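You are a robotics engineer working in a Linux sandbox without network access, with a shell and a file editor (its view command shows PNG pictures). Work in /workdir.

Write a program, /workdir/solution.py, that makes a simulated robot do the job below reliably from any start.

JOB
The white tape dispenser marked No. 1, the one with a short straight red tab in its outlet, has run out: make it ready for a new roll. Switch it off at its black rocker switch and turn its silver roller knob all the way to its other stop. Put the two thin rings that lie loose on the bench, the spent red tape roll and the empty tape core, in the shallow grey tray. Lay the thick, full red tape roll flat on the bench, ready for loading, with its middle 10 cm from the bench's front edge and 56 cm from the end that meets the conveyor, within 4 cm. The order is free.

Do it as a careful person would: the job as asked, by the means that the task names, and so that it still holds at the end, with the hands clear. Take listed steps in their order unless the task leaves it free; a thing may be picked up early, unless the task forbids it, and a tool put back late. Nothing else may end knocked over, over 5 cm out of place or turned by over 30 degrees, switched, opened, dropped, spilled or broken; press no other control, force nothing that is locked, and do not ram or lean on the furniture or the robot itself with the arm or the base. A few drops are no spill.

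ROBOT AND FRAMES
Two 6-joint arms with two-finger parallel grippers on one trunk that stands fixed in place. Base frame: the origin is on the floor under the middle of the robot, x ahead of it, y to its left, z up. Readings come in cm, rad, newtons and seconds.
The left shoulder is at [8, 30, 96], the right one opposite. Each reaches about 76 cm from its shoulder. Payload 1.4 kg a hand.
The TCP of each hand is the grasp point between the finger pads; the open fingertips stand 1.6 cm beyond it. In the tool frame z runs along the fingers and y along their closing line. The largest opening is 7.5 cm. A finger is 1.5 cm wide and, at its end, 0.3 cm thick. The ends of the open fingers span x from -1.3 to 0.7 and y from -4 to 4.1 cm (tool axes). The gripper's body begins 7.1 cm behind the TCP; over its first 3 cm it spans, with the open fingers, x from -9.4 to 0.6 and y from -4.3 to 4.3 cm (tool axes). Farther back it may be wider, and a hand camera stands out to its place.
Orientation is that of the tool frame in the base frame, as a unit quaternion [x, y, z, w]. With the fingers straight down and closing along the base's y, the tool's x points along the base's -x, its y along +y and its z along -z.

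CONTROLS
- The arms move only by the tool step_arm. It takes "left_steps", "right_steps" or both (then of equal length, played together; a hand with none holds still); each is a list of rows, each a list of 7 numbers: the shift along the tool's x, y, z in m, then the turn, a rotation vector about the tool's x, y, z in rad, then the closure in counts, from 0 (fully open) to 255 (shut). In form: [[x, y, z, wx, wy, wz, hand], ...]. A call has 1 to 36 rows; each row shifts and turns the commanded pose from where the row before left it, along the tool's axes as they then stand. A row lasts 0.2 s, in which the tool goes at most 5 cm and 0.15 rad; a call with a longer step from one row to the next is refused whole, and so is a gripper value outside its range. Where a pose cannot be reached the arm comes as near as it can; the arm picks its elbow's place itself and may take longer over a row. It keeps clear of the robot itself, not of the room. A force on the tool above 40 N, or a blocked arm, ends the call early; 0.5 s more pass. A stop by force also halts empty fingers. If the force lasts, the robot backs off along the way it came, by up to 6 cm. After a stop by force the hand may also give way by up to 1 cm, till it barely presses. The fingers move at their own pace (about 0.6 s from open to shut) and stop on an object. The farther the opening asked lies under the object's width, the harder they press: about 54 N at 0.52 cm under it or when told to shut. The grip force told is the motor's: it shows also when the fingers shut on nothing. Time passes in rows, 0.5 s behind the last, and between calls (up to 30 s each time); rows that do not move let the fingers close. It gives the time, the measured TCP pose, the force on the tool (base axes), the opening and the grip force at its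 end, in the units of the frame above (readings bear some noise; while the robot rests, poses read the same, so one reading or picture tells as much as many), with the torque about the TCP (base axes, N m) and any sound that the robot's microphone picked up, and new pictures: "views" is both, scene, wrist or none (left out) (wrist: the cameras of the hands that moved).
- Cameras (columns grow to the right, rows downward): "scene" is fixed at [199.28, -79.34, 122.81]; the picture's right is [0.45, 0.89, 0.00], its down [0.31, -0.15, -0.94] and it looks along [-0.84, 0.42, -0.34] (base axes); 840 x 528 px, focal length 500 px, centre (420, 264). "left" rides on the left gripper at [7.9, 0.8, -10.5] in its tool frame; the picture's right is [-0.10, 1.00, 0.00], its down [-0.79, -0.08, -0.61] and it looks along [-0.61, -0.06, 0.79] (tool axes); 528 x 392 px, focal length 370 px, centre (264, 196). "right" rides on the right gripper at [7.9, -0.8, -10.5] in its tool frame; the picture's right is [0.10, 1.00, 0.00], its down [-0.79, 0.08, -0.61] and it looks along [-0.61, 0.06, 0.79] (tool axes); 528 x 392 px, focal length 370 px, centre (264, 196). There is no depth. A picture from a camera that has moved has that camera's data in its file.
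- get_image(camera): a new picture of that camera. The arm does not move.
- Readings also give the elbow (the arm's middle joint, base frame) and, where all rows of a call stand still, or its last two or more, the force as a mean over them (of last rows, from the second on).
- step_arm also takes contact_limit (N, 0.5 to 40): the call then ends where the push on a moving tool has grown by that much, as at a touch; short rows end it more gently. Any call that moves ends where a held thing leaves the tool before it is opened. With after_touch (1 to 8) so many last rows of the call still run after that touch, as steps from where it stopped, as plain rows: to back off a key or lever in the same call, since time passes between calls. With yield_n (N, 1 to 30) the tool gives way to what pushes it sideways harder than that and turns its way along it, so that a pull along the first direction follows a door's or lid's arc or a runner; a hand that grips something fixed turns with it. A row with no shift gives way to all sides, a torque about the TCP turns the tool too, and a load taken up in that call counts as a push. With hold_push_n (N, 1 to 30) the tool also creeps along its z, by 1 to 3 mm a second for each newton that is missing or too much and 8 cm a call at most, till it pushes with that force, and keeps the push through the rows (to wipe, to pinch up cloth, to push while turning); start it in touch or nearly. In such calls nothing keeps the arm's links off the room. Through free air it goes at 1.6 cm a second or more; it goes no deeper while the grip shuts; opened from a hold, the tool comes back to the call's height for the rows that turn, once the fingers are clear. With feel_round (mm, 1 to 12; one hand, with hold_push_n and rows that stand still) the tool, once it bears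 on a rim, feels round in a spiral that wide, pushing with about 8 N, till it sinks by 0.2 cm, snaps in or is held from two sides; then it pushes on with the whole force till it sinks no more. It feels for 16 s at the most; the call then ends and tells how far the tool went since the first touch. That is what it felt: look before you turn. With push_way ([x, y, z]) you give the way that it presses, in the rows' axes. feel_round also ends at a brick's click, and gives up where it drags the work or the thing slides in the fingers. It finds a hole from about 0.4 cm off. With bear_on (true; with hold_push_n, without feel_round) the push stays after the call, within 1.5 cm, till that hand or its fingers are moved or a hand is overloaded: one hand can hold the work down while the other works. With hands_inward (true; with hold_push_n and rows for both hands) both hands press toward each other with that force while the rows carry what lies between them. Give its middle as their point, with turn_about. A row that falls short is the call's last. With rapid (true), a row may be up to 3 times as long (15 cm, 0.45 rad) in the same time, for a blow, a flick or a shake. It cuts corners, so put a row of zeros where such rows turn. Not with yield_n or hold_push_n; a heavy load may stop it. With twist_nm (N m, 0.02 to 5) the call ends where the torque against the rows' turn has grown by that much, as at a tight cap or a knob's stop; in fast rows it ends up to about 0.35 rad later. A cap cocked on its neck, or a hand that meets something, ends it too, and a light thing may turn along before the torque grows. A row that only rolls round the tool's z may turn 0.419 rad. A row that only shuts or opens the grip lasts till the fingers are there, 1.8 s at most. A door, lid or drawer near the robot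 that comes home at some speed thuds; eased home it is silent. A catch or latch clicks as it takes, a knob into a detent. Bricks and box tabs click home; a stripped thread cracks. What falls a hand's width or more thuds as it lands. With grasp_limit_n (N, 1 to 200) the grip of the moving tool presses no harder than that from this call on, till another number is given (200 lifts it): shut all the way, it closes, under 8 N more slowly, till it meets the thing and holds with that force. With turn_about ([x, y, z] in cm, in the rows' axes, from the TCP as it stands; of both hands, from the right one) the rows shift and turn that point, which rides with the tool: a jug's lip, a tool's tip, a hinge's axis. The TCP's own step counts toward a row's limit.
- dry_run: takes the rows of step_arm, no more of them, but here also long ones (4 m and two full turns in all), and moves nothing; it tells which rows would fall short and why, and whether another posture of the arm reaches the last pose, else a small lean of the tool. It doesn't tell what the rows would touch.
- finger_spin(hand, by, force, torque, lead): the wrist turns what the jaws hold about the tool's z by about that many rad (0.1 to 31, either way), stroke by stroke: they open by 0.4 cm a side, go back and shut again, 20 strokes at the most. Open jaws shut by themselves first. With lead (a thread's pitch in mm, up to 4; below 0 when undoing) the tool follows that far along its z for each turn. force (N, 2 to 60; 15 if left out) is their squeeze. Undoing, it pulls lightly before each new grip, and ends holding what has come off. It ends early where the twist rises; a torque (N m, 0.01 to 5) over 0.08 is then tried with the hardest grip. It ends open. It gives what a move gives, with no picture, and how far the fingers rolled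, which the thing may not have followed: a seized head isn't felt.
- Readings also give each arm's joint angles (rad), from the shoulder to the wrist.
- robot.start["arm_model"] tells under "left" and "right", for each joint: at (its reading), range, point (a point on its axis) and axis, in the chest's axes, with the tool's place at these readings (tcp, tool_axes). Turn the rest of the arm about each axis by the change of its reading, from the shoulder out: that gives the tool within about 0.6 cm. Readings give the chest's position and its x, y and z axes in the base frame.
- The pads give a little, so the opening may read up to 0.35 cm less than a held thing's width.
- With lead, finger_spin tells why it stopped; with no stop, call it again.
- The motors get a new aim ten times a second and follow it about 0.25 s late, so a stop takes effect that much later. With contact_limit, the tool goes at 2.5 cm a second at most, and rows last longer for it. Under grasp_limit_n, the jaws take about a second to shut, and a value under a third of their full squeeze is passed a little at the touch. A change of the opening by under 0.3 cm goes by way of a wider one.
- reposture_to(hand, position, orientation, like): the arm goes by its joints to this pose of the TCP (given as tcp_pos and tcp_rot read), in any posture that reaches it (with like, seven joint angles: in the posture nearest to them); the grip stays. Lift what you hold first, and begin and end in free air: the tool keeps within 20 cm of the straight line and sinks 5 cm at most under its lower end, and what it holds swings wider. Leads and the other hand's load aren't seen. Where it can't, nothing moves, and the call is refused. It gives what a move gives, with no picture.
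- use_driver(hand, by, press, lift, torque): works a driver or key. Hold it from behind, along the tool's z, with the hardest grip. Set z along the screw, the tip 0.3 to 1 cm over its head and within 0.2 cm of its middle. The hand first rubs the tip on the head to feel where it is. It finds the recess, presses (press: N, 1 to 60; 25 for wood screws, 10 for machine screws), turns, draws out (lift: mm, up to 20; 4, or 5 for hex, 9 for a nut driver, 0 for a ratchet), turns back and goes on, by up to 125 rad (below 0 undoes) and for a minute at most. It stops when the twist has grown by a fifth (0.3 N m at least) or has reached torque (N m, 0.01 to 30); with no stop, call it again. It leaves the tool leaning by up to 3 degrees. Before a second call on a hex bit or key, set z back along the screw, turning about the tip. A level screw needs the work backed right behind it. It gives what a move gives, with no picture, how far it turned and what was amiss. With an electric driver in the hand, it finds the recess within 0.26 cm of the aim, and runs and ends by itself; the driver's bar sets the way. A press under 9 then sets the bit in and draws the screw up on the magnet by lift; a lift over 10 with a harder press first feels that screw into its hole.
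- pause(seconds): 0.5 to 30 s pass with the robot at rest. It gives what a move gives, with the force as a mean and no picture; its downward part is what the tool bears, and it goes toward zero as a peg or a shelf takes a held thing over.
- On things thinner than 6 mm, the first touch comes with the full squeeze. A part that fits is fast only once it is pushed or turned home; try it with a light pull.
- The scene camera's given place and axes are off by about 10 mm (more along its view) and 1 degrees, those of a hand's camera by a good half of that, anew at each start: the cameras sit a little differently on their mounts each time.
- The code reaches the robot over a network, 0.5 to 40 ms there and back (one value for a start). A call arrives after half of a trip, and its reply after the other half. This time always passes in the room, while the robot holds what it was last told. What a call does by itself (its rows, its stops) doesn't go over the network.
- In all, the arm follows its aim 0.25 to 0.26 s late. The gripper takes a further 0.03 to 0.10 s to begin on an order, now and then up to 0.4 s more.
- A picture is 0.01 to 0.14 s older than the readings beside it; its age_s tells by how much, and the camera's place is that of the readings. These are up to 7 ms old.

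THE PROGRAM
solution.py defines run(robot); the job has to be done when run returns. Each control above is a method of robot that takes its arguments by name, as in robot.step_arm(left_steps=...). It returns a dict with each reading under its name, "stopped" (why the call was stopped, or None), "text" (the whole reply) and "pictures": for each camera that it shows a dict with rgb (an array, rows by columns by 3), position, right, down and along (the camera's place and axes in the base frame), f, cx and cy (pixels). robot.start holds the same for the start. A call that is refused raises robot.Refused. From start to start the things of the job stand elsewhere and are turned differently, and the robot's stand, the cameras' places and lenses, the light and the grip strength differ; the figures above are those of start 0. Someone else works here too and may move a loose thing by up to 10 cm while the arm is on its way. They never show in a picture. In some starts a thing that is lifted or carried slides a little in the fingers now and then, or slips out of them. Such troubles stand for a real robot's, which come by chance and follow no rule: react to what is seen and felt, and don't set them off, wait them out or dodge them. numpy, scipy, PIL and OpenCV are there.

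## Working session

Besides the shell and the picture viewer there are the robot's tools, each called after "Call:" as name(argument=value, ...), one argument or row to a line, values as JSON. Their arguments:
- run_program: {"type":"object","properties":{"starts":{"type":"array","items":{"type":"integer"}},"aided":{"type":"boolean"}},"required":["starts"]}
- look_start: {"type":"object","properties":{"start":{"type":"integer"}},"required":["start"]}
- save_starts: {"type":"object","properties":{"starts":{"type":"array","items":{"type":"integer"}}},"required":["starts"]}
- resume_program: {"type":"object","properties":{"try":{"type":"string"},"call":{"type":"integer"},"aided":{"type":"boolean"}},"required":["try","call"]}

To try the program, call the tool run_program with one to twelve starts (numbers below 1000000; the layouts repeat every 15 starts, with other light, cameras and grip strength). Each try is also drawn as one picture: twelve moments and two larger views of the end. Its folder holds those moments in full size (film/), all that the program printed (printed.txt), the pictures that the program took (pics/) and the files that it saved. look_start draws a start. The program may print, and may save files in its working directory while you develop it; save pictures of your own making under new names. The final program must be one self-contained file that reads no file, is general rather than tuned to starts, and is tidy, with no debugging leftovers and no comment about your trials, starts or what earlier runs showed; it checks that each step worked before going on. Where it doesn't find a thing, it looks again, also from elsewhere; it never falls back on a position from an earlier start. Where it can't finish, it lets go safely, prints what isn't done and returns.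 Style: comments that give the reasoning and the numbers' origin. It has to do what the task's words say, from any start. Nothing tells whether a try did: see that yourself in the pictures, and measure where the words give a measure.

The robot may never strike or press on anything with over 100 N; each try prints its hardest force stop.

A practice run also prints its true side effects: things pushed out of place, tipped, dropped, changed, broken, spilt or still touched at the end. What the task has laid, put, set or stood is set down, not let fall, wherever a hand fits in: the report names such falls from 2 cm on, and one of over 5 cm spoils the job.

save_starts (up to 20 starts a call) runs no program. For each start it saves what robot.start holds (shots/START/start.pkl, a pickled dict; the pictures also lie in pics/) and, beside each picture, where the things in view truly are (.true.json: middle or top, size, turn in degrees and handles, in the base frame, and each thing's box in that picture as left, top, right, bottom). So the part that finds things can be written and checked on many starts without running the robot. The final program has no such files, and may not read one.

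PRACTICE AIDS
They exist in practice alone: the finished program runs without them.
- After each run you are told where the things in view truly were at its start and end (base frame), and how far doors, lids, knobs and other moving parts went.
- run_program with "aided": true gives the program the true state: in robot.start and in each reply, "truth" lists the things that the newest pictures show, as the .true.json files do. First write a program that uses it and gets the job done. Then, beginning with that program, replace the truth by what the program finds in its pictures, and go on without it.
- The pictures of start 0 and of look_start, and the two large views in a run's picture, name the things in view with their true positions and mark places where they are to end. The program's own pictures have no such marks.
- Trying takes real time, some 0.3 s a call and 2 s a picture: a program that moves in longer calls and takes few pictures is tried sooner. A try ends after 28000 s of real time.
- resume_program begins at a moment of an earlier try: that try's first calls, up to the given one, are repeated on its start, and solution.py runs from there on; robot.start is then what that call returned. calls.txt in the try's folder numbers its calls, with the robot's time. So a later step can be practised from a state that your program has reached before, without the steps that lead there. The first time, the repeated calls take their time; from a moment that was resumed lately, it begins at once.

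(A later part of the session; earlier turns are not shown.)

```bash
cd /workdir/dev; cat b2_see.py c_arm.py d_plan.py
```

```text
# The controls in the dispenser's axes (cm): the middle of the rocker's face and of the knob's top.
ROCKER, KNOB = np.array([0.0, 0.0, 0.65]), np.array([0.41, 5.8, 2.1])
KNOB_STOP = np.radians(70)  # the pointer at either stop, from straight back


def patch(view, dispenser, middle, half_length, half_width, cell):
    """A level patch of the picture as seen from above, or None if some of it is hidden."""
    x, y = (np.arange(-half, half + cell / 2, cell) for half in (half_length, half_width))
    local = np.stack(np.meshgrid(x, y, [0.0], indexing="ij"), -1)[:, :, 0] + middle
    values, free = view.read(view.light, dispenser.at(local), dispenser.tilt)
    return values if free.mean() > 0.95 else None


def rocker_is_off(view, dispenser):
    """True, False, or None if it can't be told.

    The rocker's face tilts 7 degrees either way. From the front, its "I" and "O" marks (1.03 cm
    apart) look farther apart while the far "O" end is up, and closer once that end is down.
    """
    values = patch(view, dispenser, ROCKER, 1.3, 0.45, 0.025)
    if values is None:
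        return None
    above = values.max(1) - np.median(values)
    labels, count = ndimage.label(above > max(0.5 * above.max(), 0.15))
    marks = [rows.mean() * 0.025 for rows in (np.flatnonzero(labels == i + 1) for i in range(count))
             if len(rows) > 12]
    if len(marks) != 2:
        return None
    eye = dispenser.local(view.place(dispenser.tilt)[0]) - ROCKER
    tilt = ((marks[1] - marks[0]) / 1.03 - 1) * eye[2] / -eye[0]
    print("   rocker", marks[1] - marks[0], np.degrees(tilt))  #DBG
    return None if not 0.04 < abs(tilt) < 0.25 else bool(tilt < 0)


def knob_pointer(view, dispenser):
    """The angle of the dark line on the knob, counter-clockwise from straight back, or None."""
    values = patch(view, dispenser, KNOB, 1.2, 1.2, 0.05)
    if values is None:
        return None
    x, y = np.mgrid[-17:18, -17:18] * 0.05
    best = 0.08, None
    for angle in np.radians(np.arange(-180, 180, 3)):
        along, across = x * np.cos(angle) + y * np.sin(angle), y * np.cos(angle) - x * np.sin(angle)
        span = (along > 0.1) & (along < 0.7)
        zones = (span & (np.abs(across) < 0.06), span & (np.abs(across - 0.22) < 0.06),
                 span & (np.abs(across + 0.22) < 0.06), (np.hypot(along + 0.35, across) < 0.25))
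        dark, *around = (cv2.matchTemplate(values, (zone / zone.sum()).astype(np.float32),
                                           cv2.TM_CCORR) for zone in zones)
        best = max(best, ((np.min(around, 0) - dark).max(), angle), key=lambda pair: pair[0])
    return best[1]


def hanging_tape(view, dispenser):
    """How much red hangs below the end of the outlet's tab (0 to 1), or None if out of sight.

    A short straight tab ends 8.3 cm before the rocker, 7.5 cm below the top; a long strip bends
    down there.
    """
    local = np.stack(np.meshgrid([-8.5], np.linspace(3.8, 7.8, 17), np.linspace(-10, -15, 11)), -1)
    values, free = view.read(view.red, dispenser.at(local[:, 0]), dispenser.tilt)
    if free.mean() < 0.4:
        return None
    return min(2 * np.mean(values[free] > 0.3), 1.0)


def best_line(evidence, middle, angles, offsets, span):
    """The level line along which most evidence lies: its score, a point on it, and its normal."""
    best = 0.0, None, None
    for angle in angles:
        normal = level(angle)
        points = (middle + offsets[:, None, None] * normal
                  + span[:, None] * level(angle + np.pi / 2))
        values, free = evidence(points, normal)
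        weights = values * free
        scores = weights.sum(1) / np.maximum(free.sum(1), len(span) / 2)
        k = scores.argmax()
        if scores[k] > best[0]:
            best = scores[k], weights[k] @ points[k] / weights[k].sum(), normal
    return best


def find_front_edge(view, tilt, z):
    """The bench's green top is lighter than its green front face. Gives (point, inward)."""
    green = ramp(-view.red, 0.1, 0.2)

    def evidence(points, inward):
        (top, free), (face, _), (a, _), (b, also_free) = (
            view.read(image, points + way * inward, tilt) for image in (view.light, green)
            for way in (0.6, -0.6))
        return ramp(top - face, 0.03, 0.3) * a * b, free & also_free
    score, point, inward = best_line(evidence, np.array([*view.tcp[:2], z]),
                                     np.radians(np.arange(-36, 37, 1.5)),
                                     np.arange(-8, 35, 0.25), np.arange(-24.0, 25))
    print("   front", round(score, 2), point, inward)  #DBG
    return (point, inward) if score > 0.2 else None


def find_bench_end(view, front):
    """Where the green top meets the conveyor's white rail, just behind the front edge."""
    point, inward = front
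    green = ramp(-view.red, 0.1, 0.2)
    rail = (1 - green) * ramp(-view.red, -0.2, -0.1) * ramp(
        view.light - np.median(view.light[green > 0.5]), 0.0, 0.2)

    def evidence(points, left):
        values, free = zip(*(view.read(image, points + way * left) for image, way in
                             ((green, 0.3), (rail, -0.3), (rail, -1.5), (rail, -3))))
        return np.prod(values, 0), free[0] & free[2]
    angle = np.arctan2(inward[1], inward[0]) + np.pi / 2
    score, end, _ = best_line(evidence, point + 8 * inward, angle + np.radians(np.arange(-6, 7, 2)),
                              np.arange(-15, 15, 0.2), np.arange(-7, 7.5, 0.5))
    print("   end", round(score, 2), end)  #DBG
    return end if score > 0.45 else None


# ----------------------------------------------------------------------------------------------
# Moving.
# ----------------------------------------------------------------------------------------------

class Trouble(Exception):
    """A step did not work out."""


OPEN = 7.5  # cm, the largest opening


class Arm:
    """One arm with its gripper and camera. Attitudes are true ones: read, plus the tilt seen."""

    def __init__(self, robot, side):
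        self.robot, self.side = robot, side
        self.reach = Reach(robot.start, side)
        self.closure = 0
        self.mount = None
        self.skew = None  # the hand's tilt in the arm's own plane, with which it turns round
        self.take(robot.start)

    def take(self, reply):
        self.p = np.array(reply[self.side + "_tcp_pos"], float)
        self.read = Rotation.from_quat(reply[self.side + "_tcp_rot"]).as_matrix()
        self.width = reply[self.side + "_width"]
        self.force = np.array(reply[self.side + "_force"], float)  #DBG
        return reply

    def tilt(self, p):
        return about(UP, self.reach.heading(p)) @ (np.zeros(3) if self.skew is None else self.skew)

    def learn(self, view, sighting):
        """Take over the tilt that the fit of a large thing has shown."""
        self.skew = [*(view.known + sighting.tilt), 0] @ about(UP, self.reach.heading(view.tcp))

    @property
    def R(self):
        return turn(self.tilt(self.p)) @ self.read

    @property
    def tip(self):
        return self.p + self.R @ TIP

    def room(self, p, R):
        return self.reach.room(p, turn(-self.tilt(p)) @ R)

    def facing(self, p, lean, swing=0.0):
        """The attitude that leans this much away from the shoulder, with level jaws."""
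        return tool_frame(self.reach.heading(np.asarray(p, float)) + swing, lean)

    def within_reach(self, p, R):
        """The place drawn toward the shoulder (or, if too near, away) till the arm reaches it."""
        shifts = np.append(np.arange(0, -20, -0.5), np.arange(0, 10, 0.5))
        places = p + np.outer(shifts, level(self.reach.heading(p)))
        return places[np.argmax(np.minimum(self.room(places, R), 0.8))]

    def poses(self, waypoints, step, spin):
        """Straight lines through the waypoints; the wrist's joints turn evenly on the way."""
        places, frames = [self.p], [self.read]
        for p, R in waypoints:
            a = self.reach.angles(places[-1], frames[-1])
            b = self.reach.angles(p, turn(-self.tilt(p)) @ R)
            count = max(np.linalg.norm(p - places[-1]) / step, np.abs(b - a).sum() / spin, 1)
            share = np.linspace(0, 1, int(np.ceil(count)) + 1)[1:, None]
            frames += list(tool_frame(*(a + share * (b - a)).T))
            places += list(places[-1] + share * (p - places[-1]))
        return np.array(places), np.array(frames)

    def play(self, rows, **options):
        """Run rows of any number; tell whether they ran to their end."""
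        for first in range(0, len(rows), 36):
            steps = [[*map(float, row), self.closure] for row in rows[first:first + 36]]
            reply = self.take(self.robot.step_arm(**{self.side + "_steps": steps}, **options))
            if reply["stopped"]:
                print("   stop:", reply["stopped"][:110], self.tip, self.force)  #DBG
                return False
        return True

    def follow(self, waypoints, step=3.0, **options):
        """The rows are steps from the measured pose, so the joints' sag does not add up."""
        places, frames = self.poses(waypoints, step, spin=0.14)
        rows = [[*(p1 - p0) @ R0 / 100, *turn_of(R0.T @ R1)]
                for p0, p1, R0, R1 in zip(places, places[1:], frames, frames[1:])]
        if self.reach.room(places, frames).min() < 0: print("   room", self.reach.room(places, frames).min())  #DBG
        return self.play(rows, **options)

    def go(self, p, R=None, within=None, **options):
        """Move through free air. A joint that turns back lags by up to 2 cm at the tool, which
        is made up for till the hand is within the given distance."""
        R = self.R if R is None else R
        for _ in range(3):
            if not self.follow([(p, R)], **options):
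                raise Trouble(f"the {self.side} arm was stopped on its way")
            if within is None or np.linalg.norm(self.p - p) < within:
                return

    def feel(self, p, R, step=0.5):
        """Go slowly to where there may be a touch; gives how far the hand stays above it.

        Friction swings the force reading by some 20 N, so the stop is only a safeguard. What
        keeps a touch light is the arm's give, about 1 cm for 9 N.
        """
        self.follow([(p, R)], step, contact_limit=25)
        return self.p[2] - p[2]

    def jaws(self, opening, **options):
        self.closure = int(round(255 * np.clip(1 - opening / OPEN, 0, 1)))
        self.play([np.zeros(6)], **options)

    def picture(self):
        """A row of standing still lets the arm come to rest before the picture is taken."""
        steps = {self.side + "_steps": [[0.0] * 6 + [self.closure]]}
        return self.take(self.robot.step_arm(**steps, views="wrist"))["pictures"][self.side]

    def view(self, picture, tcp):
        known = None if self.skew is None else self.tilt(tcp)[:2]
        return View(picture, self.mount, tcp, self.width, known)

    def look(self):
        return self.view(self.picture(), self.p)


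# ----------------------------------------------------------------------------------------------
# Planning. The rings are wider than the jaws open, so they are pinched by their wall, one finger
# in the bore. The things lie near the end of the arms' reach and close to each other, so the
# place on the wall and the hand's attitude are searched for.
# ----------------------------------------------------------------------------------------------

# The hand as balls (tool x, y, z, radius), from the robot's description and its pictures. A
# finger's y counts from its pad. The body's balls are rail, camera, bracket, motor and wrist.
FINGER_BALLS = np.array([(0.3, 0.15, 1.4, 0.2), (-0.3, 0.3, 0, 0.6), (-1.3, 0.6, -1.8, 0.9),
                         (-1.5, 1.2, -3.8, 1.2), (-4, 1.2, -3.8, 1.2), (-1, 1.8, -6, 1.4),
                         (-7, 1.8, -6, 1.4)])
BODY_BALLS = np.array([(-8.4, 3.3, -8.3, 1.3), (-8.4, -3.3, -8.3, 1.3), (-0.4, 3.3, -8.3, 1.3),
                       (-0.4, -3.3, -8.3, 1.3), (8.6, 0, -11.4, 2.6), (4, 0, -12.5, 1),
                       (-4.4, 0, -12, 3.2), (-4.4, 0, -17, 3.5), (-4.4, 0, -23, 5)])


def hand_balls(opening):
    finger = FINGER_BALLS + [0, opening / 2, 0, 0]
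    return np.vstack([finger, finger * [1, -1, 1, 1], BODY_BALLS])


def box(thing, low, high):
    """The distance to a box that is given in a thing's own axes."""
    middle, half = np.add(low, high) / 2, np.subtract(high, low) / 2

    def distance(points):
        beyond = np.abs(thing.local(points) - middle) - half
        return np.linalg.norm(np.maximum(beyond, 0), axis=-1) + np.minimum(beyond.max(-1), 0)
    return distance


def disc(place, radius):
    def distance(points):
        out = np.linalg.norm((points - place)[..., :2], axis=-1) - radius
        up = points[..., 2] - place[2] - RING_HEIGHT
        return np.hypot(np.maximum(out, 0), np.maximum(up, 0)) + np.minimum(np.maximum(out, up), 0)
    return distance


def dispenser_solids(dispenser):
    """The housing, the knob, and the sticky tape that stands 8.5 cm out of the outlet."""
    _, back, right, left = HOUSING
    return [box(dispenser, (-3.7, right, -HOUSING_HEIGHT), (back, left, 0)),
            box(dispenser, (-0.9, 4.5, 0), (1.7, 7.1, 2.4)),
            box(dispenser, (-9.5, 4.3, -HOUSING_HEIGHT), (-3.7, 7.3, -6.5))]


def tray_solids(tray):
    (x, y), (a, b) = TRAY_RIM, TRAY_FOOT - 0.2
    return [box(tray, (*low, 0), (*high, TRAY_HEIGHT)) for low, high in
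            (((a, -y), (x, y)), ((-x, -y), (-a, y)), ((-x, b), (x, y)), ((-x, -y), (x, -b)))]


def clearance(p, R, balls, solids, floor):
    """The least gap between the balls and the solids, for each pose; the tips may touch down."""
    points = p[..., None, :] + np.einsum("...ij,kj->...ki", R, balls[:, :3])
    gaps = np.where(balls[:, 2] < -3, points[..., 2] - floor, np.inf)
    for solid in solids:
        gaps = np.minimum(gaps, solid(points))
    return (gaps - balls[:, 3]).min(-1)


class Pinch:
    """A hand's attitude at a ring's wall.

    azimuth is the place on the wall. flip tells which finger is in the bore, and pitch turns the
    hand about its closing line; these two must be the same at picking and placing for the ring
    to come down flat. slant points the fingers toward the ring's middle, which gains reach but
    tips the held ring up by as much. All may be arrays.
    """

    def __init__(self, flip, pitch, azimuth, slant):
        self.flip, self.pitch, self.azimuth, self.slant = flip, pitch, azimuth, slant
        self.out = level(azimuth)
        closing = self.out * np.expand_dims(flip, -1)
        upright = np.stack([np.cross(closing, -UP), closing, 0 * closing - UP], -1)
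        self.R = (turn(np.cross(UP, self.out) * np.expand_dims(slant, -1)) @ upright
                  @ about([0, -1, 0], pitch))

    def __getitem__(self, which):
        return Pinch(self.flip[which], self.pitch[which], self.azimuth[which], self.slant[which])

    def tcp(self, place, radius, opening):
        """The TCP with the tips this far from the ring's middle and the lower one on the floor."""
        rise = 0.1 + opening / 2 * np.sin(self.slant)
        return place + self.out * radius + np.multiply.outer(rise, UP) - self.R @ TIP

    def load(self, outer):
        """The held ring as balls in the tool's axes."""
        flat, wall = Pinch(self.flip, self.pitch, 0.0, 0.0), (BORE + outer) / 2
        points = (outer - 1) * level(np.linspace(0, 2 * np.pi, 20, endpoint=False)) + UP
        return np.column_stack([(points - flat.tcp(0, wall, 0)) @ flat.R, np.full(20, 1.2)])


def pinches(flips, pitches, slants):
    grid = np.meshgrid(flips, pitches, np.radians(np.arange(0, 360, 10)), slants, indexing="ij")
    return Pinch(*(axis.ravel() for axis in grid))


# The fingers slant 30 degrees in the hand, so at that pitch they stand upright.
PITCHES = np.radians([0, 10, 20, 30, 40])
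SLANTS = np.radians(np.arange(0, 50, 7))
LIFT = 7.5  # cm: over the tray's wall, with room for the joints' lag


def way_up(arm, p):
    """The reach shrinks by 0.3 cm with each cm of height, so lifting draws in as much."""
    return UP - 0.3 * level(arm.reach.heading(p))


def pose_costs(arm, p, R, balls, solids, floor):
    """The cost of coming down to these poses: gaps and spare reach under 2.5 cm count."""
    costs = np.full(len(p), np.inf)
    room = np.minimum(arm.room(p, R), arm.room(p + LIFT * way_up(arm, p), R) + 0.5)
    ok = room > 0.7
    p, R = p[ok], R[ok]
    gap = np.min([clearance(p + rise * way_up(arm, p), R, balls, solids, floor)
                  for rise in (0, 2.5, 5, LIFT)], 0)
    roll = arm.reach.angles(p, R)[:, 3]  # counts a little, as it takes time to unwind
    costs[ok] = np.where(gap > 0.6, np.maximum(2.5 - gap, 0) ** 2
                         + 0.4 * np.maximum(2.5 - room[ok], 0) ** 2 + 0.1 * roll ** 2, np.inf)
    return costs


def pinch_costs(arm, ways, place, outer, opening, solids):
    p = ways.tcp(place, (BORE + outer) / 2, opening)
    return (pose_costs(arm, p, ways.R, hand_balls(opening), solids, place[2])
            + (ways.slant / 0.25) ** 2 + (ways.pitch - 0.5) ** 2
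            + np.maximum(ways.out @ level(arm.reach.heading(place)), 0))


def route(arm, p, R, balls, solids, floor):
    """The shortest of some ways up and over that keeps 2.5 cm off, the joints' lag and a bit."""
    top = max(arm.p[2], p[2])
    routes = [[(p, R)]]
    for rise, back in itertools.product((0, 4, 8, 14, 20), (0, 7)):
        over = [(np.array([*q[:2], top + rise]) - back * level(arm.reach.heading(q)), Q)
                for q, Q in ((arm.p, arm.R), (p, R))]
        routes.append([(arm.within_reach(q, Q), Q) for q, Q in over] + [(p, R)])

    def cost(waypoints):
        places, frames = arm.poses(waypoints, 1.5, 0.1)
        gaps = clearance(places, turn(arm.tilt(places)) @ frames, balls, solids, floor)
        run = np.append(0, np.cumsum(np.linalg.norm(np.diff(places, axis=0), axis=1)))
        # Where an end lies nearer than that, the way has only to lead away from it.
        wanted = np.minimum(np.minimum(gaps[0] + 0.2 * run, gaps[-1] + 0.2 * (run[-1] - run)), 2.5)
        return (run[-1] + 30 * np.max(wanted - gaps)
                + 10 * max(-arm.reach.room(places, frames).min(), 0))
    return min(routes, key=cost)
```

```bash
cd /workdir/dev; sed -n 1,300p f_job.py
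```

```text
# ----------------------------------------------------------------------------------------------
# The job.
# ----------------------------------------------------------------------------------------------

BENCH_HEIGHT = 78.0               # cm, a standard bench; the dispenser on it gives the measure
FROM_FRONT, FROM_END = 10.0, 56.0  # cm, where the full roll's middle is to lie
TRAY_FLOOR = 0.4                  # cm, the thickness of the tray's bottom
AREA = plan_grid((30, 90), (-75, 65))  # what the arms reach of a bench that stands before them
# Places of the TCP (cm) and the hand's lean (rad) for looking over the bench from above all that
# stands on it. The first three are always used; the others when something is missing.
LOOKOUTS = {
    "right": [(29, -31, 105, 0.35), (33, -20, 108, 0.45), (35, -34, 109, 0.49),
              (30, -46, 106, 0.4), (34, -8, 107, 0.42), (42, -28, 109, 0.55)],
    "left": [(34, 32, 102, 0.26), (40, 16, 103, 0.35), (41, 2, 102, 0.35), (48, 12, 99, 0.35),
             (48, 34, 99, 0.35), (50, -1, 96, 0.45), (34, 46, 102, 0.3), (30, 10, 102, 0.2)]}


class Job:
    def __init__(self, robot):
        self.left, self.right = Arm(robot, "left"), Arm(robot, "right")
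        self.bench = BENCH_HEIGHT
        self.dispensers, self.dispenser, self.knob_way = [], None, None
        self.tray, self.rings, self.roll, self.held = None, [], None, None
        self.troubles = Trouble, robot.Refused
        self.front_points, self.inward, self.end_point = [], None, None

    # -- getting about --------------------------------------------------------------------------

    def solids(self, without=None):
        solids = [solid for dispenser in self.dispensers for solid in dispenser_solids(dispenser)]
        if self.tray is not None:
            solids += tray_solids(self.tray)
        loose = [(ring, THIN) for ring in self.rings] + [(self.roll, THICK)]
        return solids + [disc(ring.place, outer) for ring, outer in loose
                         if ring is not None and ring is not without]

    def travel(self, arm, p, R, load=np.zeros((0, 4)), within=None):
        """Go round what is known to stand on the bench, to the pose or as near as is free."""
        balls, solids = np.vstack([hand_balls(arm.width), load]), self.solids()
        for rise in range(15):
            end = arm.within_reach(p + rise * UP, R)
            if clearance(end, R, balls, solids, self.bench) > 1.0:
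                break
        *over, _ = route(arm, end, R, balls, solids, self.bench)
        if over:
            arm.go(*over[0], within=0.8)
        if not arm.follow(over[1:] + [(end, R)]):
            raise Trouble(f"the {arm.side} arm was stopped on its way")
        if within is not None and np.linalg.norm(arm.p - end) > within:
            arm.go(end, R, within)

    def to_lookout(self, arm, index, load=np.zeros((0, 4))):
        *p, lean = LOOKOUTS[arm.side][index]
        self.travel(arm, np.array(p, float), arm.facing(p, lean), load)

    def park(self, arm):
        p = np.array([*(arm.reach.foot + [22, 0]), self.bench + 25])
        self.travel(arm, p, arm.facing(p, 0.3))

    def wake(self, arm):
        """Rise clear of everything, and find the camera's mount from three different pictures."""
        p = np.array([*arm.p[:2], self.bench + 23]) - 4 * level(arm.reach.heading(arm.p))
        arm.go(arm.within_reach(p, arm.facing(p, 0.25)), arm.facing(p, 0.25))
        shots = []
        for index in range(len(LOOKOUTS[arm.side])):
            self.to_lookout(arm, index)
            shots.append((arm.picture(), arm.p))
            if index >= 2:
                arm.mount = Mount(arm.side, [picture for picture, _ in shots])
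                print("   mount", arm.side, arm.mount.offset, arm.mount.match)  #DBG
                if arm.mount.match > 0.75:
                    break
        return shots

    def views(self, arm, load=np.zeros((0, 4))):
        """Views from the lookouts, one after the other, for as long as they are asked for."""
        shots = self.wake(arm) if arm.mount is None else []
        for shot in shots:
            yield arm.view(*shot)
        for index in range(len(shots), len(LOOKOUTS[arm.side])):
            self.to_lookout(arm, index, load)
            yield arm.look()

    # -- the dispenser --------------------------------------------------------------------------

    def top(self, doubt=0.6):
        return self.bench + HOUSING_HEIGHT, doubt

    def find_dispenser(self):
        """Find the dispensers, and look into their outlets for the one with the short tab."""
        arm, found, checked = self.right, [], []
        self.dispenser = None
        for count, view in enumerate(self.views(arm), 1):
            seen = find_dispensers(view, AREA, self.top(1.5))
            if seen:
                arm.learn(view, seen[0])
            found = distinct(found + seen, 8)
            if count < 3:
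                continue
            self.dispensers = found
            for one in sorted(found, key=lambda d: -d.place[1]):
                if all(one.distance(place) > 8 for place in checked) and self.has_short_tab(one):
                    self.dispenser = one
                    return
                checked.append(one.place)
        raise Trouble("no dispenser with a short tab is to be seen")

    def has_short_tab(self, dispenser):
        """From 21 cm before it, its panel shows between the fingers and the tape above them."""
        arm = self.right
        for before, aside in ((21, 1.5), (24, -1)):
            self.travel(arm, dispenser.at([-before, aside, 11]), tool_frame(dispenser.yaw, 0.4))
            view = arm.look()
            seen = fit_dispenser(view, dispenser.anew(), self.top(1.5), reaches=(16, 10, 7, 5, 3, 3))
            hanging = hanging_tape(view, seen) if seen.fit > 0.75 else None
            print("   tab", seen.state, seen.fit, hanging)  #DBG
            if hanging is not None:
                self.note_front_edge(view, seen.tilt)
                return hanging < 0.25
        return False

    def sight_dispenser(self):
        arm, old = self.right, self.dispenser
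        view = arm.look()
        seen = fit_dispenser(view, old.anew(), self.top(), reaches=(20, 14, 10, 7, 5, 3, 3))
        print("   disp", seen.state, round(seen.fit, 2), round(seen.seen, 2), "tip", seen.local(arm.tip), state())  #DBG
        if seen.fit < 0.7 or seen.distance(old.place) > 3:
            self.dispenser = None
            raise Trouble("the dispenser is not where it was")
        arm.learn(view, seen)
        self.dispensers = [seen if d is old else d for d in self.dispensers]
        self.dispenser = seen
        return view

    def lean_for(self, local, swings=(0.0,)):
        """The fingers stand upright at a lean of 26 degrees; more is taken for reach."""
        arm, point = self.right, self.dispenser.at(local)
        for lean in np.radians([26, 29, 32, 35, 38, 41]):
            frames = [arm.facing(point, lean, swing) for swing in swings]
            if all(arm.room(point + 2.5 * UP - R @ TIP, R) > 1.2 for R in frames):
                return lean
        raise Trouble("the dispenser is out of reach")

    def tips_to(self, local, R, **options):
        p = self.dispenser.at(local) - R @ TIP
        self.right.go(self.right.within_reach(p, R), R, **options)

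    def hover_over(self, local, R):
        """Bring the tips 5 cm over this point of the dispenser's top, and look."""
        self.travel(self.right, self.dispenser.at(local + 5 * UP) - R @ TIP, R)
        return self.sight_dispenser()

    def switch_off(self):
        """Press the rocker's "O" end, the far one, with the shut fingertips."""
        arm = self.right
        if self.dispenser is None:
            self.find_dispenser()
        # The "O" half runs from 0 to 1.05 cm behind the rocker's axis; the next key begins at 1.85.
        spot = np.array([0.62, 0.0, 0.0])
        R = arm.facing(self.dispenser.place, self.lean_for(spot))
        self.hover_over(spot + [-2, 0, 3], R)
        self.bench = self.dispenser.place[2] - HOUSING_HEIGHT
        arm.jaws(0)
        # The rocker takes about 7 N, and the arm gives 1 cm for 9 N.
        for beyond in (1.3, 1.8, None):
            off = rocker_is_off(self.hover_over(spot, R), self.dispenser)
            if off:
                return arm.jaws(OPEN)
            if beyond is None:
                raise Trouble("the rocker does not show that it is off")
            # Coming down in stages takes up the joints' lag before the aim counts.
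            for height in (3.2, 2.0, 1.5, 1.5, 1.5, 1.5):
                self.tips_to(spot + height * UP, R, step=1.0)
                self.sight_dispenser()
                miss = self.dispenser.local(arm.tip) - spot
                if height < 2.1 and abs(miss[0]) < 0.2 and abs(miss[1]) < 0.35:
                    break
            else:
                raise Trouble("the fingertips do not settle over the rocker")
            arm.feel(self.dispenser.at(spot + (ROCKER[2] - beyond) * UP) - R @ TIP, R, step=0.3)
            print("   pressed", self.dispenser.local(arm.tip), arm.force)  #DBG
            arm.go(arm.within_reach(arm.p + 4.5 * UP, R))

    def turn_knob(self):
        """Turn the knob in strokes about its upright axis, till it stands at its other stop."""
        arm, axis = self.right, KNOB * [1, 1, 0]
        if self.dispenser is None:
            self.find_dispenser()
        longest = np.radians(64)  # the leaning wrist swings 32 degrees to either side
        lean = self.lean_for(axis, (-longest / 2, longest / 2))
        arm.jaws(4.5)  # 1.3 cm to spare at either side of the knob
        overrun = False
        for _ in range(7):
            pointer = self.read_knob(lean)
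            if self.knob_way is None:
                self.knob_way = -np.sign(pointer)
            left = KNOB_STOP - self.knob_way * pointer
            print("   knob", np.degrees(pointer), state())  #DBG
            if overrun and left < np.radians(12):  # the pointer is read to some 8 degrees
                return arm.jaws(OPEN)
            # The last stroke goes on for 30 degrees, with the light grip slipping at the stop.
            stroke = min(max(left, 0) + np.radians(30), longest)
            overrun = stroke < longest
            R = arm.facing(self.dispenser.at(axis), lean, -self.knob_way * stroke / 2)
            self.hover_over(axis, R)
            self.tips_to(axis + 3.2 * UP, R, step=1.0)
            self.sight_dispenser()
            # The tips go down to just over the knob's skirt, so that the pads hold its upper half.
            arm.feel(self.dispenser.at(axis + 0.8 * UP) - R @ TIP, R)
            arm.jaws(0, grasp_limit_n=15)
            print("   gripped", self.dispenser.local(arm.tip), arm.width)  #DBG
            if 1.4 < arm.width < 2.1:  # the knob is 1.8 cm thick
                turns = about(UP, self.knob_way * np.linspace(0, stroke, 9)[1:])
                middle = np.array([*self.dispenser.at(axis)[:2], arm.tip[2]])
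                arm.follow([(middle - Q @ TIP, Q) for Q in turns @ arm.R])
            else:
                overrun = False
            arm.jaws(4.5)
            arm.go(arm.within_reach(arm.p + 4.5 * UP, arm.R))
        raise Trouble("the knob does not come to its other stop")

    def read_knob(self, lean):
        axis = KNOB * [1, 1, 0]
        for swing in (0.0, 0.4, -0.4):  # the silver top can glare from one side
            R = self.right.facing(self.dispenser.at(axis), lean, swing)
            pointer = knob_pointer(self.hover_over(axis, R), self.dispenser)
            if pointer is not None and abs(pointer) < KNOB_STOP + 0.25:
                return pointer
        raise Trouble("the knob's pointer cannot be read")

    # -- the bench ------------------------------------------------------------------------------

    def note_front_edge(self, view, tilt=(0, 0)):
        edge = find_front_edge(view, tilt, self.bench)
        if edge is not None:
            self.front_points.append(edge[0])
            self.inward = edge[1] if self.inward is None else self.inward
        return edge

    def front(self):
        """The front edge as a point and the inward direction.

        One view gives its direction only as well as the hand's attitude is read, so that comes
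        from points that lie far apart. The median drops a view that took the wrong line.
        """
        if not self.front_points:
            raise Trouble("the bench's front edge is not to be seen")
        points = np.array(self.front_points)
        slopes = [(a - b)[0] / (a - b)[1] for a, b in itertools.combinations(points, 2)
                  if abs((a - b)[1]) > 25]
        inward = level(-np.arctan(np.median(slopes))) if slopes else self.inward
        middle = points.mean(0)
        return middle + inward * np.median((points - middle) @ inward), inward

    def find_end(self):
        """Follow the front edge to the right till the rail shows, then measure it from close by."""
        arm = self.right
        if arm.skew is None:
            self.find_dispenser()
        for view in self.views(arm) if not self.front_points else ():
            if self.note_front_edge(view):
                break
        point, inward = self.front()
        along = np.cross(UP, inward)
        last = min((d.place - point) @ along for d in self.dispensers)

        def look(corner, offset, lean):
            p = corner + offset[0] * inward + offset[1] * along + offset[2] * UP
            self.travel(arm, p, arm.facing(p, lean))
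            view = arm.look()
            self.note_front_edge(view)
            end = find_bench_end(view, (corner, inward))
            return None if end is None else end - inward * ((end - point) @ inward)
        for beyond in (20, 12, 30):
            corner = look(point + (last - beyond) * along, (-10, 9, 22), 0.21)
            for offset in ((1, 5, 9), (-2, 7, 11)) if corner is not None else ():
                close = look(corner, offset, 0.3)
                if close is not None and np.linalg.norm(close - corner) < 5:
                    self.end_point = close
                    return
        raise Trouble("the bench's end at the conveyor is not to be seen")

    def goal(self):
        if self.end_point is None:
            raise Trouble("the bench's end has not been found")
        point, inward = self.front()
        corner = self.end_point - inward * ((self.end_point - point) @ inward)
        goal = corner + FROM_FRONT * inward + FROM_END * np.cross(UP, inward)
        return np.array([*goal[:2], self.bench])

    # -- the rings ------------------------------------------------------------------------------

    def floor(self):
        return self.bench, 0.5

    def rings_in(self, view):
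        """The thin rings and the full rolls in a view; where both sizes fit, the better counts."""
        view.tray = self.tray
```

```bash
cd /workdir/dev; sed -n 300,600p f_job.py; cat spy.py mk.sh ed.py view.py h.py data.py; ls ../runs; df -h /workdir | tail -1; nproc
```

```text
        view.tray = self.tray
        thin, thick = (find_rings(view, outer, AREA, self.floor()) for outer in (THIN, THICK))
        view.tray = None
        kept = distinct(thin + thick, 6)
        return [r for r in thin if r in kept], [r for r in thick if r in kept]

    def survey(self):
        """Find the tray, both thin rings and the full roll anew."""
        arm, views, trays = self.left, [], []
        arm.jaws(OPEN)
        for view in self.views(arm):
            views.append(view)
            trays += [(tray, view) for tray in find_tray(view, AREA, self.floor())]
            if len(views) < 3 or not trays:
                continue
            self.tray, best = max(trays, key=lambda pair: pair[0].fit * pair[0].seen)
            arm.learn(best, self.tray)
            for view in views:
                if view.found is None:
                    view.straighten(arm.tilt(view.tcp)[:2])
                    view.found = self.rings_in(view)
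                    self.note_front_edge(view)
            self.rings = distinct([ring for view in views for ring in view.found[0]], 6)[:2]
            rolls = distinct([roll for view in views for roll in view.found[1]], 999)
            self.roll = rolls[0] if rolls else None
            print("   survey", len(views), [(s.place, round(s.fit, 2), round(s.seen, 2)) for s in [self.tray] + self.rings + rolls])  #DBG
            if len(self.rings) == 2 and rolls:
                return
        if not trays:
            raise Trouble("the tray is not to be seen")

    def in_tray(self, ring):
        return np.all(np.abs(self.tray.local(ring.place)[:2]) < TRAY_RIM - BORE / 2)

    def tray_spots(self):
        """Places in the tray, 1 cm off its walls and off a ring that lies there."""
        x, y = TRAY_FOOT - THIN - 1.25
        spots = self.tray.at([(a, b, TRAY_FLOOR) for a in np.linspace(-x, x, 9) for b in (-y, 0, y)])
        spots[:, 2] = self.bench + TRAY_FLOOR
        there = [ring.place for ring in self.rings if self.in_tray(ring)]
        apart = np.array([min([np.linalg.norm((spot - p)[:2]) for p in there], default=99)
                          for spot in spots])
        return spots[apart > 2 * THIN + 1]

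    def placings(self, arm, ways, outer, ring):
        """The spots where this ring may go, and the cost of each way to set it down there."""
        spots = self.tray_spots() if outer == THIN else self.goal()[None]
        costs = np.array([pinch_costs(arm, ways, spot, outer, outer - BORE + 1.2, self.solids(ring))
                          for spot in spots]).reshape(len(spots), -1)
        if outer == THIN and not any(self.in_tray(r) for r in self.rings):
            # The first ring has to leave a spot for the second.
            free = np.linalg.norm(spots[:, None] - spots, axis=-1) > 2 * THIN + 1.6
            costs += np.minimum(np.where(free, costs.min(1), np.inf).min(1), 20)[:, None]
        return spots, costs

    def choose_pinch(self, arm, ring, outer):
        """The pinch for which picking up and setting down together cost least."""
        ways = pinches([-1, 1], PITCHES, SLANTS)
        kinds = 2 * len(PITCHES)
        place = np.array([*ring.place[:2], self.floor_under(ring)])
        picking = pinch_costs(arm, ways, place, outer, outer - BORE + 2.8, self.solids(ring))
        placing = self.placings(arm, ways, outer, ring)[1].min(0, initial=np.inf)
        costs = picking.reshape(kinds, -1) + placing.reshape(kinds, -1).min(1, keepdims=True)
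        if not np.isfinite(costs.min()):
            raise Trouble("there is no way to take hold of it and set it down")
        print("   pinch", round(picking[costs.argmin()], 1), round(costs.min(), 1), show(ways[costs.argmin()]))  #DBG
        return ways[costs.argmin()]

    def floor_under(self, ring):
        return self.bench + TRAY_FLOOR * self.in_tray(ring)

    def sight_ring(self, arm, ring, outer):
        """Bring the ring's place up to date; tell whether it still lies about where it did."""
        view = arm.look()
        view.tray = self.tray
        seen = fit_ring(view, outer, ring.anew(), (self.floor_under(ring), 0.8),
                        reaches=(24, 16, 10, 7, 5, 3, 3), spread=2.0)
        print("   ring", seen.place, round(seen.fit, 2), round(seen.seen, 2), "tip", arm.tip, rings())  #DBG
        if seen.fit < 0.55 or seen.seen < 0.3 or seen.distance(ring.place) > 3.5:
            return False
        ring.state[:2] = seen.place[:2]
        # Each hand reads heights up to 1 cm off, so the bench is taken to be where it sees it.
        self.bench += seen.place[2] - self.floor_under(ring)
        return True

    def pick(self, arm, ring, outer):
        """Pinch the ring's wall and lift it; gives the pinch."""
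        wall, opening = (BORE + outer) / 2, outer - BORE + 2.8  # 1.4 cm to spare at each finger
        way = self.choose_pinch(arm, ring, outer)

        def grasp(opening):
            return way.tcp(np.array([*ring.place[:2], self.floor_under(ring)]), wall, opening)
        arm.jaws(opening)
        for back in (12, 7):  # backing along the fingers keeps the ring in the picture
            self.travel(arm, grasp(opening) - back * way.R[:, 2] + UP, way.R)
            if not self.sight_ring(arm, ring, outer):
                raise Trouble("a ring is not where it was")
        p = grasp(opening)
        arm.go(p + 3.2 * way_up(arm, p), way.R, within=0.35, step=1.2)
        # Aiming 0.4 cm into the bench makes sure of a deep hold; a ring's top is 2 cm higher.
        short = arm.feel(p - 0.4 * UP, way.R)
        if short > 0.8:
            short = arm.feel(p - 0.4 * UP, way.R)
        print("   down", arm.p - p, arm.force)  #DBG
        if short > 1.5:
            raise Trouble("a finger came down on something")
        # Slanted fingers lift the lower tip as they close, so the hand sinks meanwhile.
        sink = (p - grasp(outer - BORE))[2]
        arm.jaws(opening - 1.4)
        arm.follow([(arm.p - sink / 2 * UP, arm.R)])
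        arm.closure = 255
        arm.follow([(arm.p - sink / 2 * UP, arm.R)], grasp_limit_n=200)
        arm.jaws(0)
        print("   shut", arm.p - p, arm.force, arm.width)  #DBG
        self.check_hold(arm, outer)
        self.rings = [r for r in self.rings if r is not ring]
        self.roll = None if self.roll is ring else self.roll
        self.held = way, outer, np.array([*ring.place[:2], self.floor_under(ring)])
        arm.go(arm.within_reach(arm.p + LIFT * way_up(arm, p), way.R), within=0.8, step=1.5)
        self.check_hold(arm, outer)
        return way

    @staticmethod
    def holds(arm, outer):
        """The opening reads up to 0.35 cm less than the wall is thick, and 0.02 on nothing."""
        return arm.closure == 255 and max(outer - BORE - 0.6, 0.08) < arm.width < outer - BORE + 0.9

    def check_hold(self, arm, outer):
        if not self.holds(arm, outer):
            raise Trouble("the ring is not in the fingers")

    def sight_tray(self, arm):
        """Bring the tray's place up to date, with a ring in the hand; tell if it is still there."""
        view = arm.look()
        view.clear[cv2.dilate(view.red, np.ones((15, 15))) > 0.1] = 0
        seen = fit_tray(view, self.tray.anew(), self.floor(), reaches=(24, 16, 10, 7, 5, 3, 3),
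                        spread=1.2)
        print("   tray", seen.state, round(seen.fit, 2), round(seen.seen, 2), "was", self.tray.place, rings())  #DBG
        if seen.fit < 0.5 or seen.distance(self.tray.place) > 3.5:
            return False
        self.tray = seen
        return True

    def find_tray_again(self, arm, load):
        for view in self.views(arm, load):
            view.clear[cv2.dilate(view.red, np.ones((15, 15))) > 0.1] = 0
            for tray in find_tray(view, AREA, self.floor()):
                for ring in self.rings:  # what lies in the tray has gone along
                    if self.in_tray(ring):
                        ring.state[:2] = tray.at(self.tray.local(ring.place))[:2]
                self.tray = tray
                return
        raise Trouble("the tray is not to be seen")

    def carry(self, arm, held, outer):
        """Carry the ring over its spot; gives the spot and the pinch to set it down with."""
        ways, load = pinches([held.flip], [held.pitch], SLANTS), held.load(outer)
        for _ in range(3):
            spots, costs = self.placings(arm, ways, outer, None)
            if not np.isfinite(costs.min(initial=np.inf)):
                raise Trouble("there is no room to set the ring down")
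            which, how = np.unravel_index(costs.argmin(), costs.shape)
            spot, way = spots[which], ways[how]
            print("   place", spot, round(costs.min(), 1), show(way))  #DBG
            p = way.tcp(spot, (BORE + outer) / 2, outer - BORE)
            self.travel(arm, p + LIFT * way_up(arm, p), way.R, load)
            self.check_hold(arm, outer)
            if outer == THICK:
                return spot, way
            local = self.tray.local(spot)
            if self.sight_tray(arm):
                return np.array([*self.tray.at(local)[:2], spot[2]]), way
            self.find_tray_again(arm, load)
        raise Trouble("the tray does not stay in its place")

    def set_down(self, arm, spot, way, outer):
        """Lower the ring till it stands and let it go; tell whether it came down."""
        p = way.tcp(spot, (BORE + outer) / 2, outer - BORE)
        up = way_up(arm, p)
        arm.go(p + 6 * up, way.R, within=0.5, step=1.5)
        arm.feel(p + 2.5 * up, way.R)
        short = arm.feel(p - 0.3 * UP, way.R)
        print("   low", arm.p - p, arm.force, arm.width, rings())  #DBG
        self.check_hold(arm, outer)
        if short > 1.5:
            arm.go(p + LIFT * up, way.R, step=1.5)
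            return False
        self.release(arm)
        return True

    def release(self, arm):
        """Open bit by bit, so that a ring held at a slant tips flat between the fingers."""
        for _ in range(4):
            arm.jaws(arm.width + 0.35)
        self.held = None
        arm.go(arm.p + 4 * way_up(arm, arm.p), step=1.0)
        arm.go(arm.within_reach(arm.p + 5 * way_up(arm, arm.p), arm.R))

    def move_ring(self, ring, outer):
        arm = self.left
        held = self.pick(arm, ring, outer)
        for _ in range(2):
            if self.set_down(arm, *self.carry(arm, held, outer), outer):
                return
            self.find_tray_again(arm, held.load(outer))
        raise Trouble("the ring comes down on something")

    def clear_rings(self):
        """Put the thin rings in the tray, the nearer first; each time a new look tells the rest."""
        for _ in range(4):
            self.survey()
            loose = [ring for ring in self.rings if not self.in_tray(ring)]
            if not loose:
                break
            self.move_ring(min(loose, key=lambda r: r.distance([*self.left.reach.foot, 0])), THIN)
        if loose or len(self.rings) < 2:
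            raise Trouble("not both thin rings are to be seen in the tray")

    def lay_roll(self):
        for _ in range(3):
            if self.roll is None:
                self.survey()
            if self.roll is None:
                raise Trouble("the full roll is not to be seen")
            print("   goal", self.goal(), self.roll.place)  #DBG
            if self.roll.distance(self.goal()) < 2.0:
                return
            self.move_ring(self.roll, THICK)
        raise Trouble("the full roll does not lie at its place")

    # -- the whole ------------------------------------------------------------------------------

    def back_off(self, arm):
        """After trouble: put what is held back where it lay, and lift the hand clear."""
        if self.held is not None and self.holds(arm, self.held[1]):
            way, outer, place = self.held
            p = way.tcp(place, (BORE + outer) / 2, outer - BORE)
            self.travel(arm, p + LIFT * way_up(arm, p), way.R, way.load(outer))
            arm.feel(p, way.R)
            self.release(arm)
        self.held = self.roll = None
        arm.jaws(min(arm.width + 1.0, OPEN))
        arm.go(arm.within_reach(arm.p + 6 * way_up(arm, arm.p), arm.R), step=1.5)
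        arm.jaws(OPEN)

    def attempt(self, arm, step, tries):
        """Run a step, from a new look after each trouble; gives the last trouble, or None."""
        for _ in range(tries):
            try:
                print("==", step.__name__); TAG[0] = step.__name__[:4]  #DBG
                return step()
            except self.troubles as trouble:
                print("TROUBLE", trouble, rings())  #DBG
                last = trouble
            with contextlib.suppress(*self.troubles):
                self.back_off(arm)
        return last


def run(robot):
    job = Job(robot)
    plan = [(job.right, [(job.switch_off, 3, "the dispenser is not switched off"),
                         (job.turn_knob, 3, "the roller knob is not at its other stop"),
                         (job.find_end, 2, "the place for the full roll is not measured")]),
            (job.left, [(job.clear_rings, 6, "the thin rings are not both in the tray"),
                        (job.lay_roll, 6, "the full roll is not laid ready")])]
    for arm, steps in plan:
        for step, tries, undone in steps:
            trouble = job.attempt(arm, step, tries)
            if trouble is not None:
                print(f"Not done: {undone} ({trouble}).")
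        if job.attempt(arm, lambda: job.park(arm), 2) is not None:
            print(f"Not done: the {arm.side} hand is not drawn back.")


import pickle, time
LOG=[]; TRUTH={}; TAG=['']
np.set_printoptions(precision=2,suppress=True,linewidth=170)
class Spy:
    def __init__(self,robot):
        self._r=robot; self.Refused=robot.Refused; self.start=robot.start; self._keep('start',{},robot.start)
    def _keep(self,name,kw,r):
        d={k:v for k,v in r.items() if k!='arm_model'}; d['call']=name; d['kw']=kw; d['tag']=f'{len(LOG)}{TAG[0]}'
        for t in r.get('truth',[]) or []: TRUTH[t['name']]=t
        LOG.append(d)
    def __getattr__(self,name):
        def f(**kw):
            r=getattr(self._r,name)(**kw); self._keep(name,kw,r); return r
        return f
def state(): return [TRUTH.get('first dispenser '+n,{}).get('now') for n in ('power switch','roller knob')] if TRUTH else ''
def rings(): return ' '.join(f"{n[:4]}{TRUTH[n]['centre']}{TRUTH[n]['tilt']}" for n in ('spent tape roll','empty tape core','tape roll','waste tray') if n in TRUTH)
def show(P): return f'[f{P.flip} p{np.degrees(P.pitch):.0f} a{np.degrees(P.azimuth):.0f} s{np.degrees(P.slant):.0f}]'
def dump(): pickle.dump(LOG,open('log.pkl','wb'))
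_run=run
def run(robot):
    try: _run(Spy(robot))
    finally: dump(); print('calls',len(LOG),'time',LOG[-1].get('time_s'))
#!/bin/bash
cd /workdir/dev; cat a_geom.py b_see.py b2_see.py c_arm.py d_plan.py f_job.py "$@" spy.py > ../solution.py; python -m pyflakes ../solution.py 2>/dev/null | head
class F:
    def __init__(s,n): s.n=n; s.s=open(n).read()
    def rep(s,a,b):
        assert s.s.count(a)==1,(s.s.count(a),a)
        s.s=s.s.replace(a,b); return s
    def between(s,a,b,new):
        i=s.s.index(a); j=s.s.index(b,i) if b else len(s.s); s.s=s.s[:i]+new+s.s[j:]; return s
    def save(s): open(s.n,'w').write(s.s)
import re,pickle,sys,cv2,numpy as np
def load(run):
    import glob
    return pickle.load(open(glob.glob(f'/workdir/runs/{run}*/**/log.pkl',recursive=True)[0],'rb'))
def sheet(ims,n=3,out='/tmp/a.png',s=1.0):
    ims=[cv2.resize(i,None,fx=s,fy=s,interpolation=cv2.INTER_CUBIC if s>1 else cv2.INTER_AREA) for i in ims]
    h=max(i.shape[0] for i in ims); w=max(i.shape[1] for i in ims)
    ims=[np.pad(i,((0,h-i.shape[0]),(0,w-i.shape[1]),(0,0))) for i in ims]
    while len(ims)%n: ims.append(np.zeros_like(ims[0]))
    cv2.imwrite(out,np.vstack([np.hstack(ims[i:i+n]) for i in range(0,len(ims),n)]))
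if __name__=='__main__':
    L=load(sys.argv[1]); tags=sys.argv[2].split(',')
    ims=[]
    for d in L:
        if any(re.fullmatch(t,d['tag']) or re.fullmatch(r'\d+'+t,d['tag']) for t in tags):
            for c,p in d.get('pictures',{}).items():
                if c=='scene' and len(sys.argv)<6: continue
                im=p['rgb'][:,:,::-1].copy(); cv2.putText(im,d['tag']+' '+c[0],(5,15),0,.5,(0,255,255),1); ims.append(im)
    sheet(ims,int(sys.argv[3]) if len(sys.argv)>3 else 3,s=float(sys.argv[4]) if len(sys.argv)>4 else 1)
exec(open('/workdir/dev/a_geom.py').read()+open('/workdir/dev/b_see.py').read()+open('/workdir/dev/b2_see.py').read())
from data import *
from view import sheet
import time
def views(L,side,nm=3):
    ds=[d for d in L if side in d.get('pictures',{})]
    m=Mount(side,[d['pictures'][side] for d in ds[:nm]])
    return m,[(d,View(d['pictures'][side],m,d[side+'_tcp_pos'],d[side+'_width'])) for d in ds]
def overlay(v,items,tag):
    im=v.rgb[:,:,::-1].copy()
    im[v.clear==0]//=2
    for s,model in items:
        e=model(s.local(v.place(s.tilt)[0]))
        for u in v.project(s.at(e[:,:3]),s.tilt):
            if np.abs(u).max()<2000: cv2.circle(im,tuple(np.round(u-.5).astype(int).tolist()),1,(255,255,0),-1)
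    cv2.putText(im,tag,(5,15),0,.5,(0,255,255),1)
    return im
np.set_printoptions(precision=2,suppress=True,linewidth=150)
import pickle,glob,numpy as np,json
def logs(pat='00[34]'):
    for f in sorted(glob.glob(f'/workdir/runs/{pat}*/log.pkl')):
        yield f.split('/')[-2],pickle.load(open(f,'rb'))
def truth_of(L):
    T={}
    for d in L:
        for t in d.get('truth',[]) or []: T.setdefault(t['name'],t)
    return T
002_start0
003_start8
004_start1
004_start10
004_start13
004_start14
004_start3
004_start7
005_start0
006_start0
007_start0
008_start10
009_start10
/dev/vda        252G  1.7G   80G   2% /
2
```

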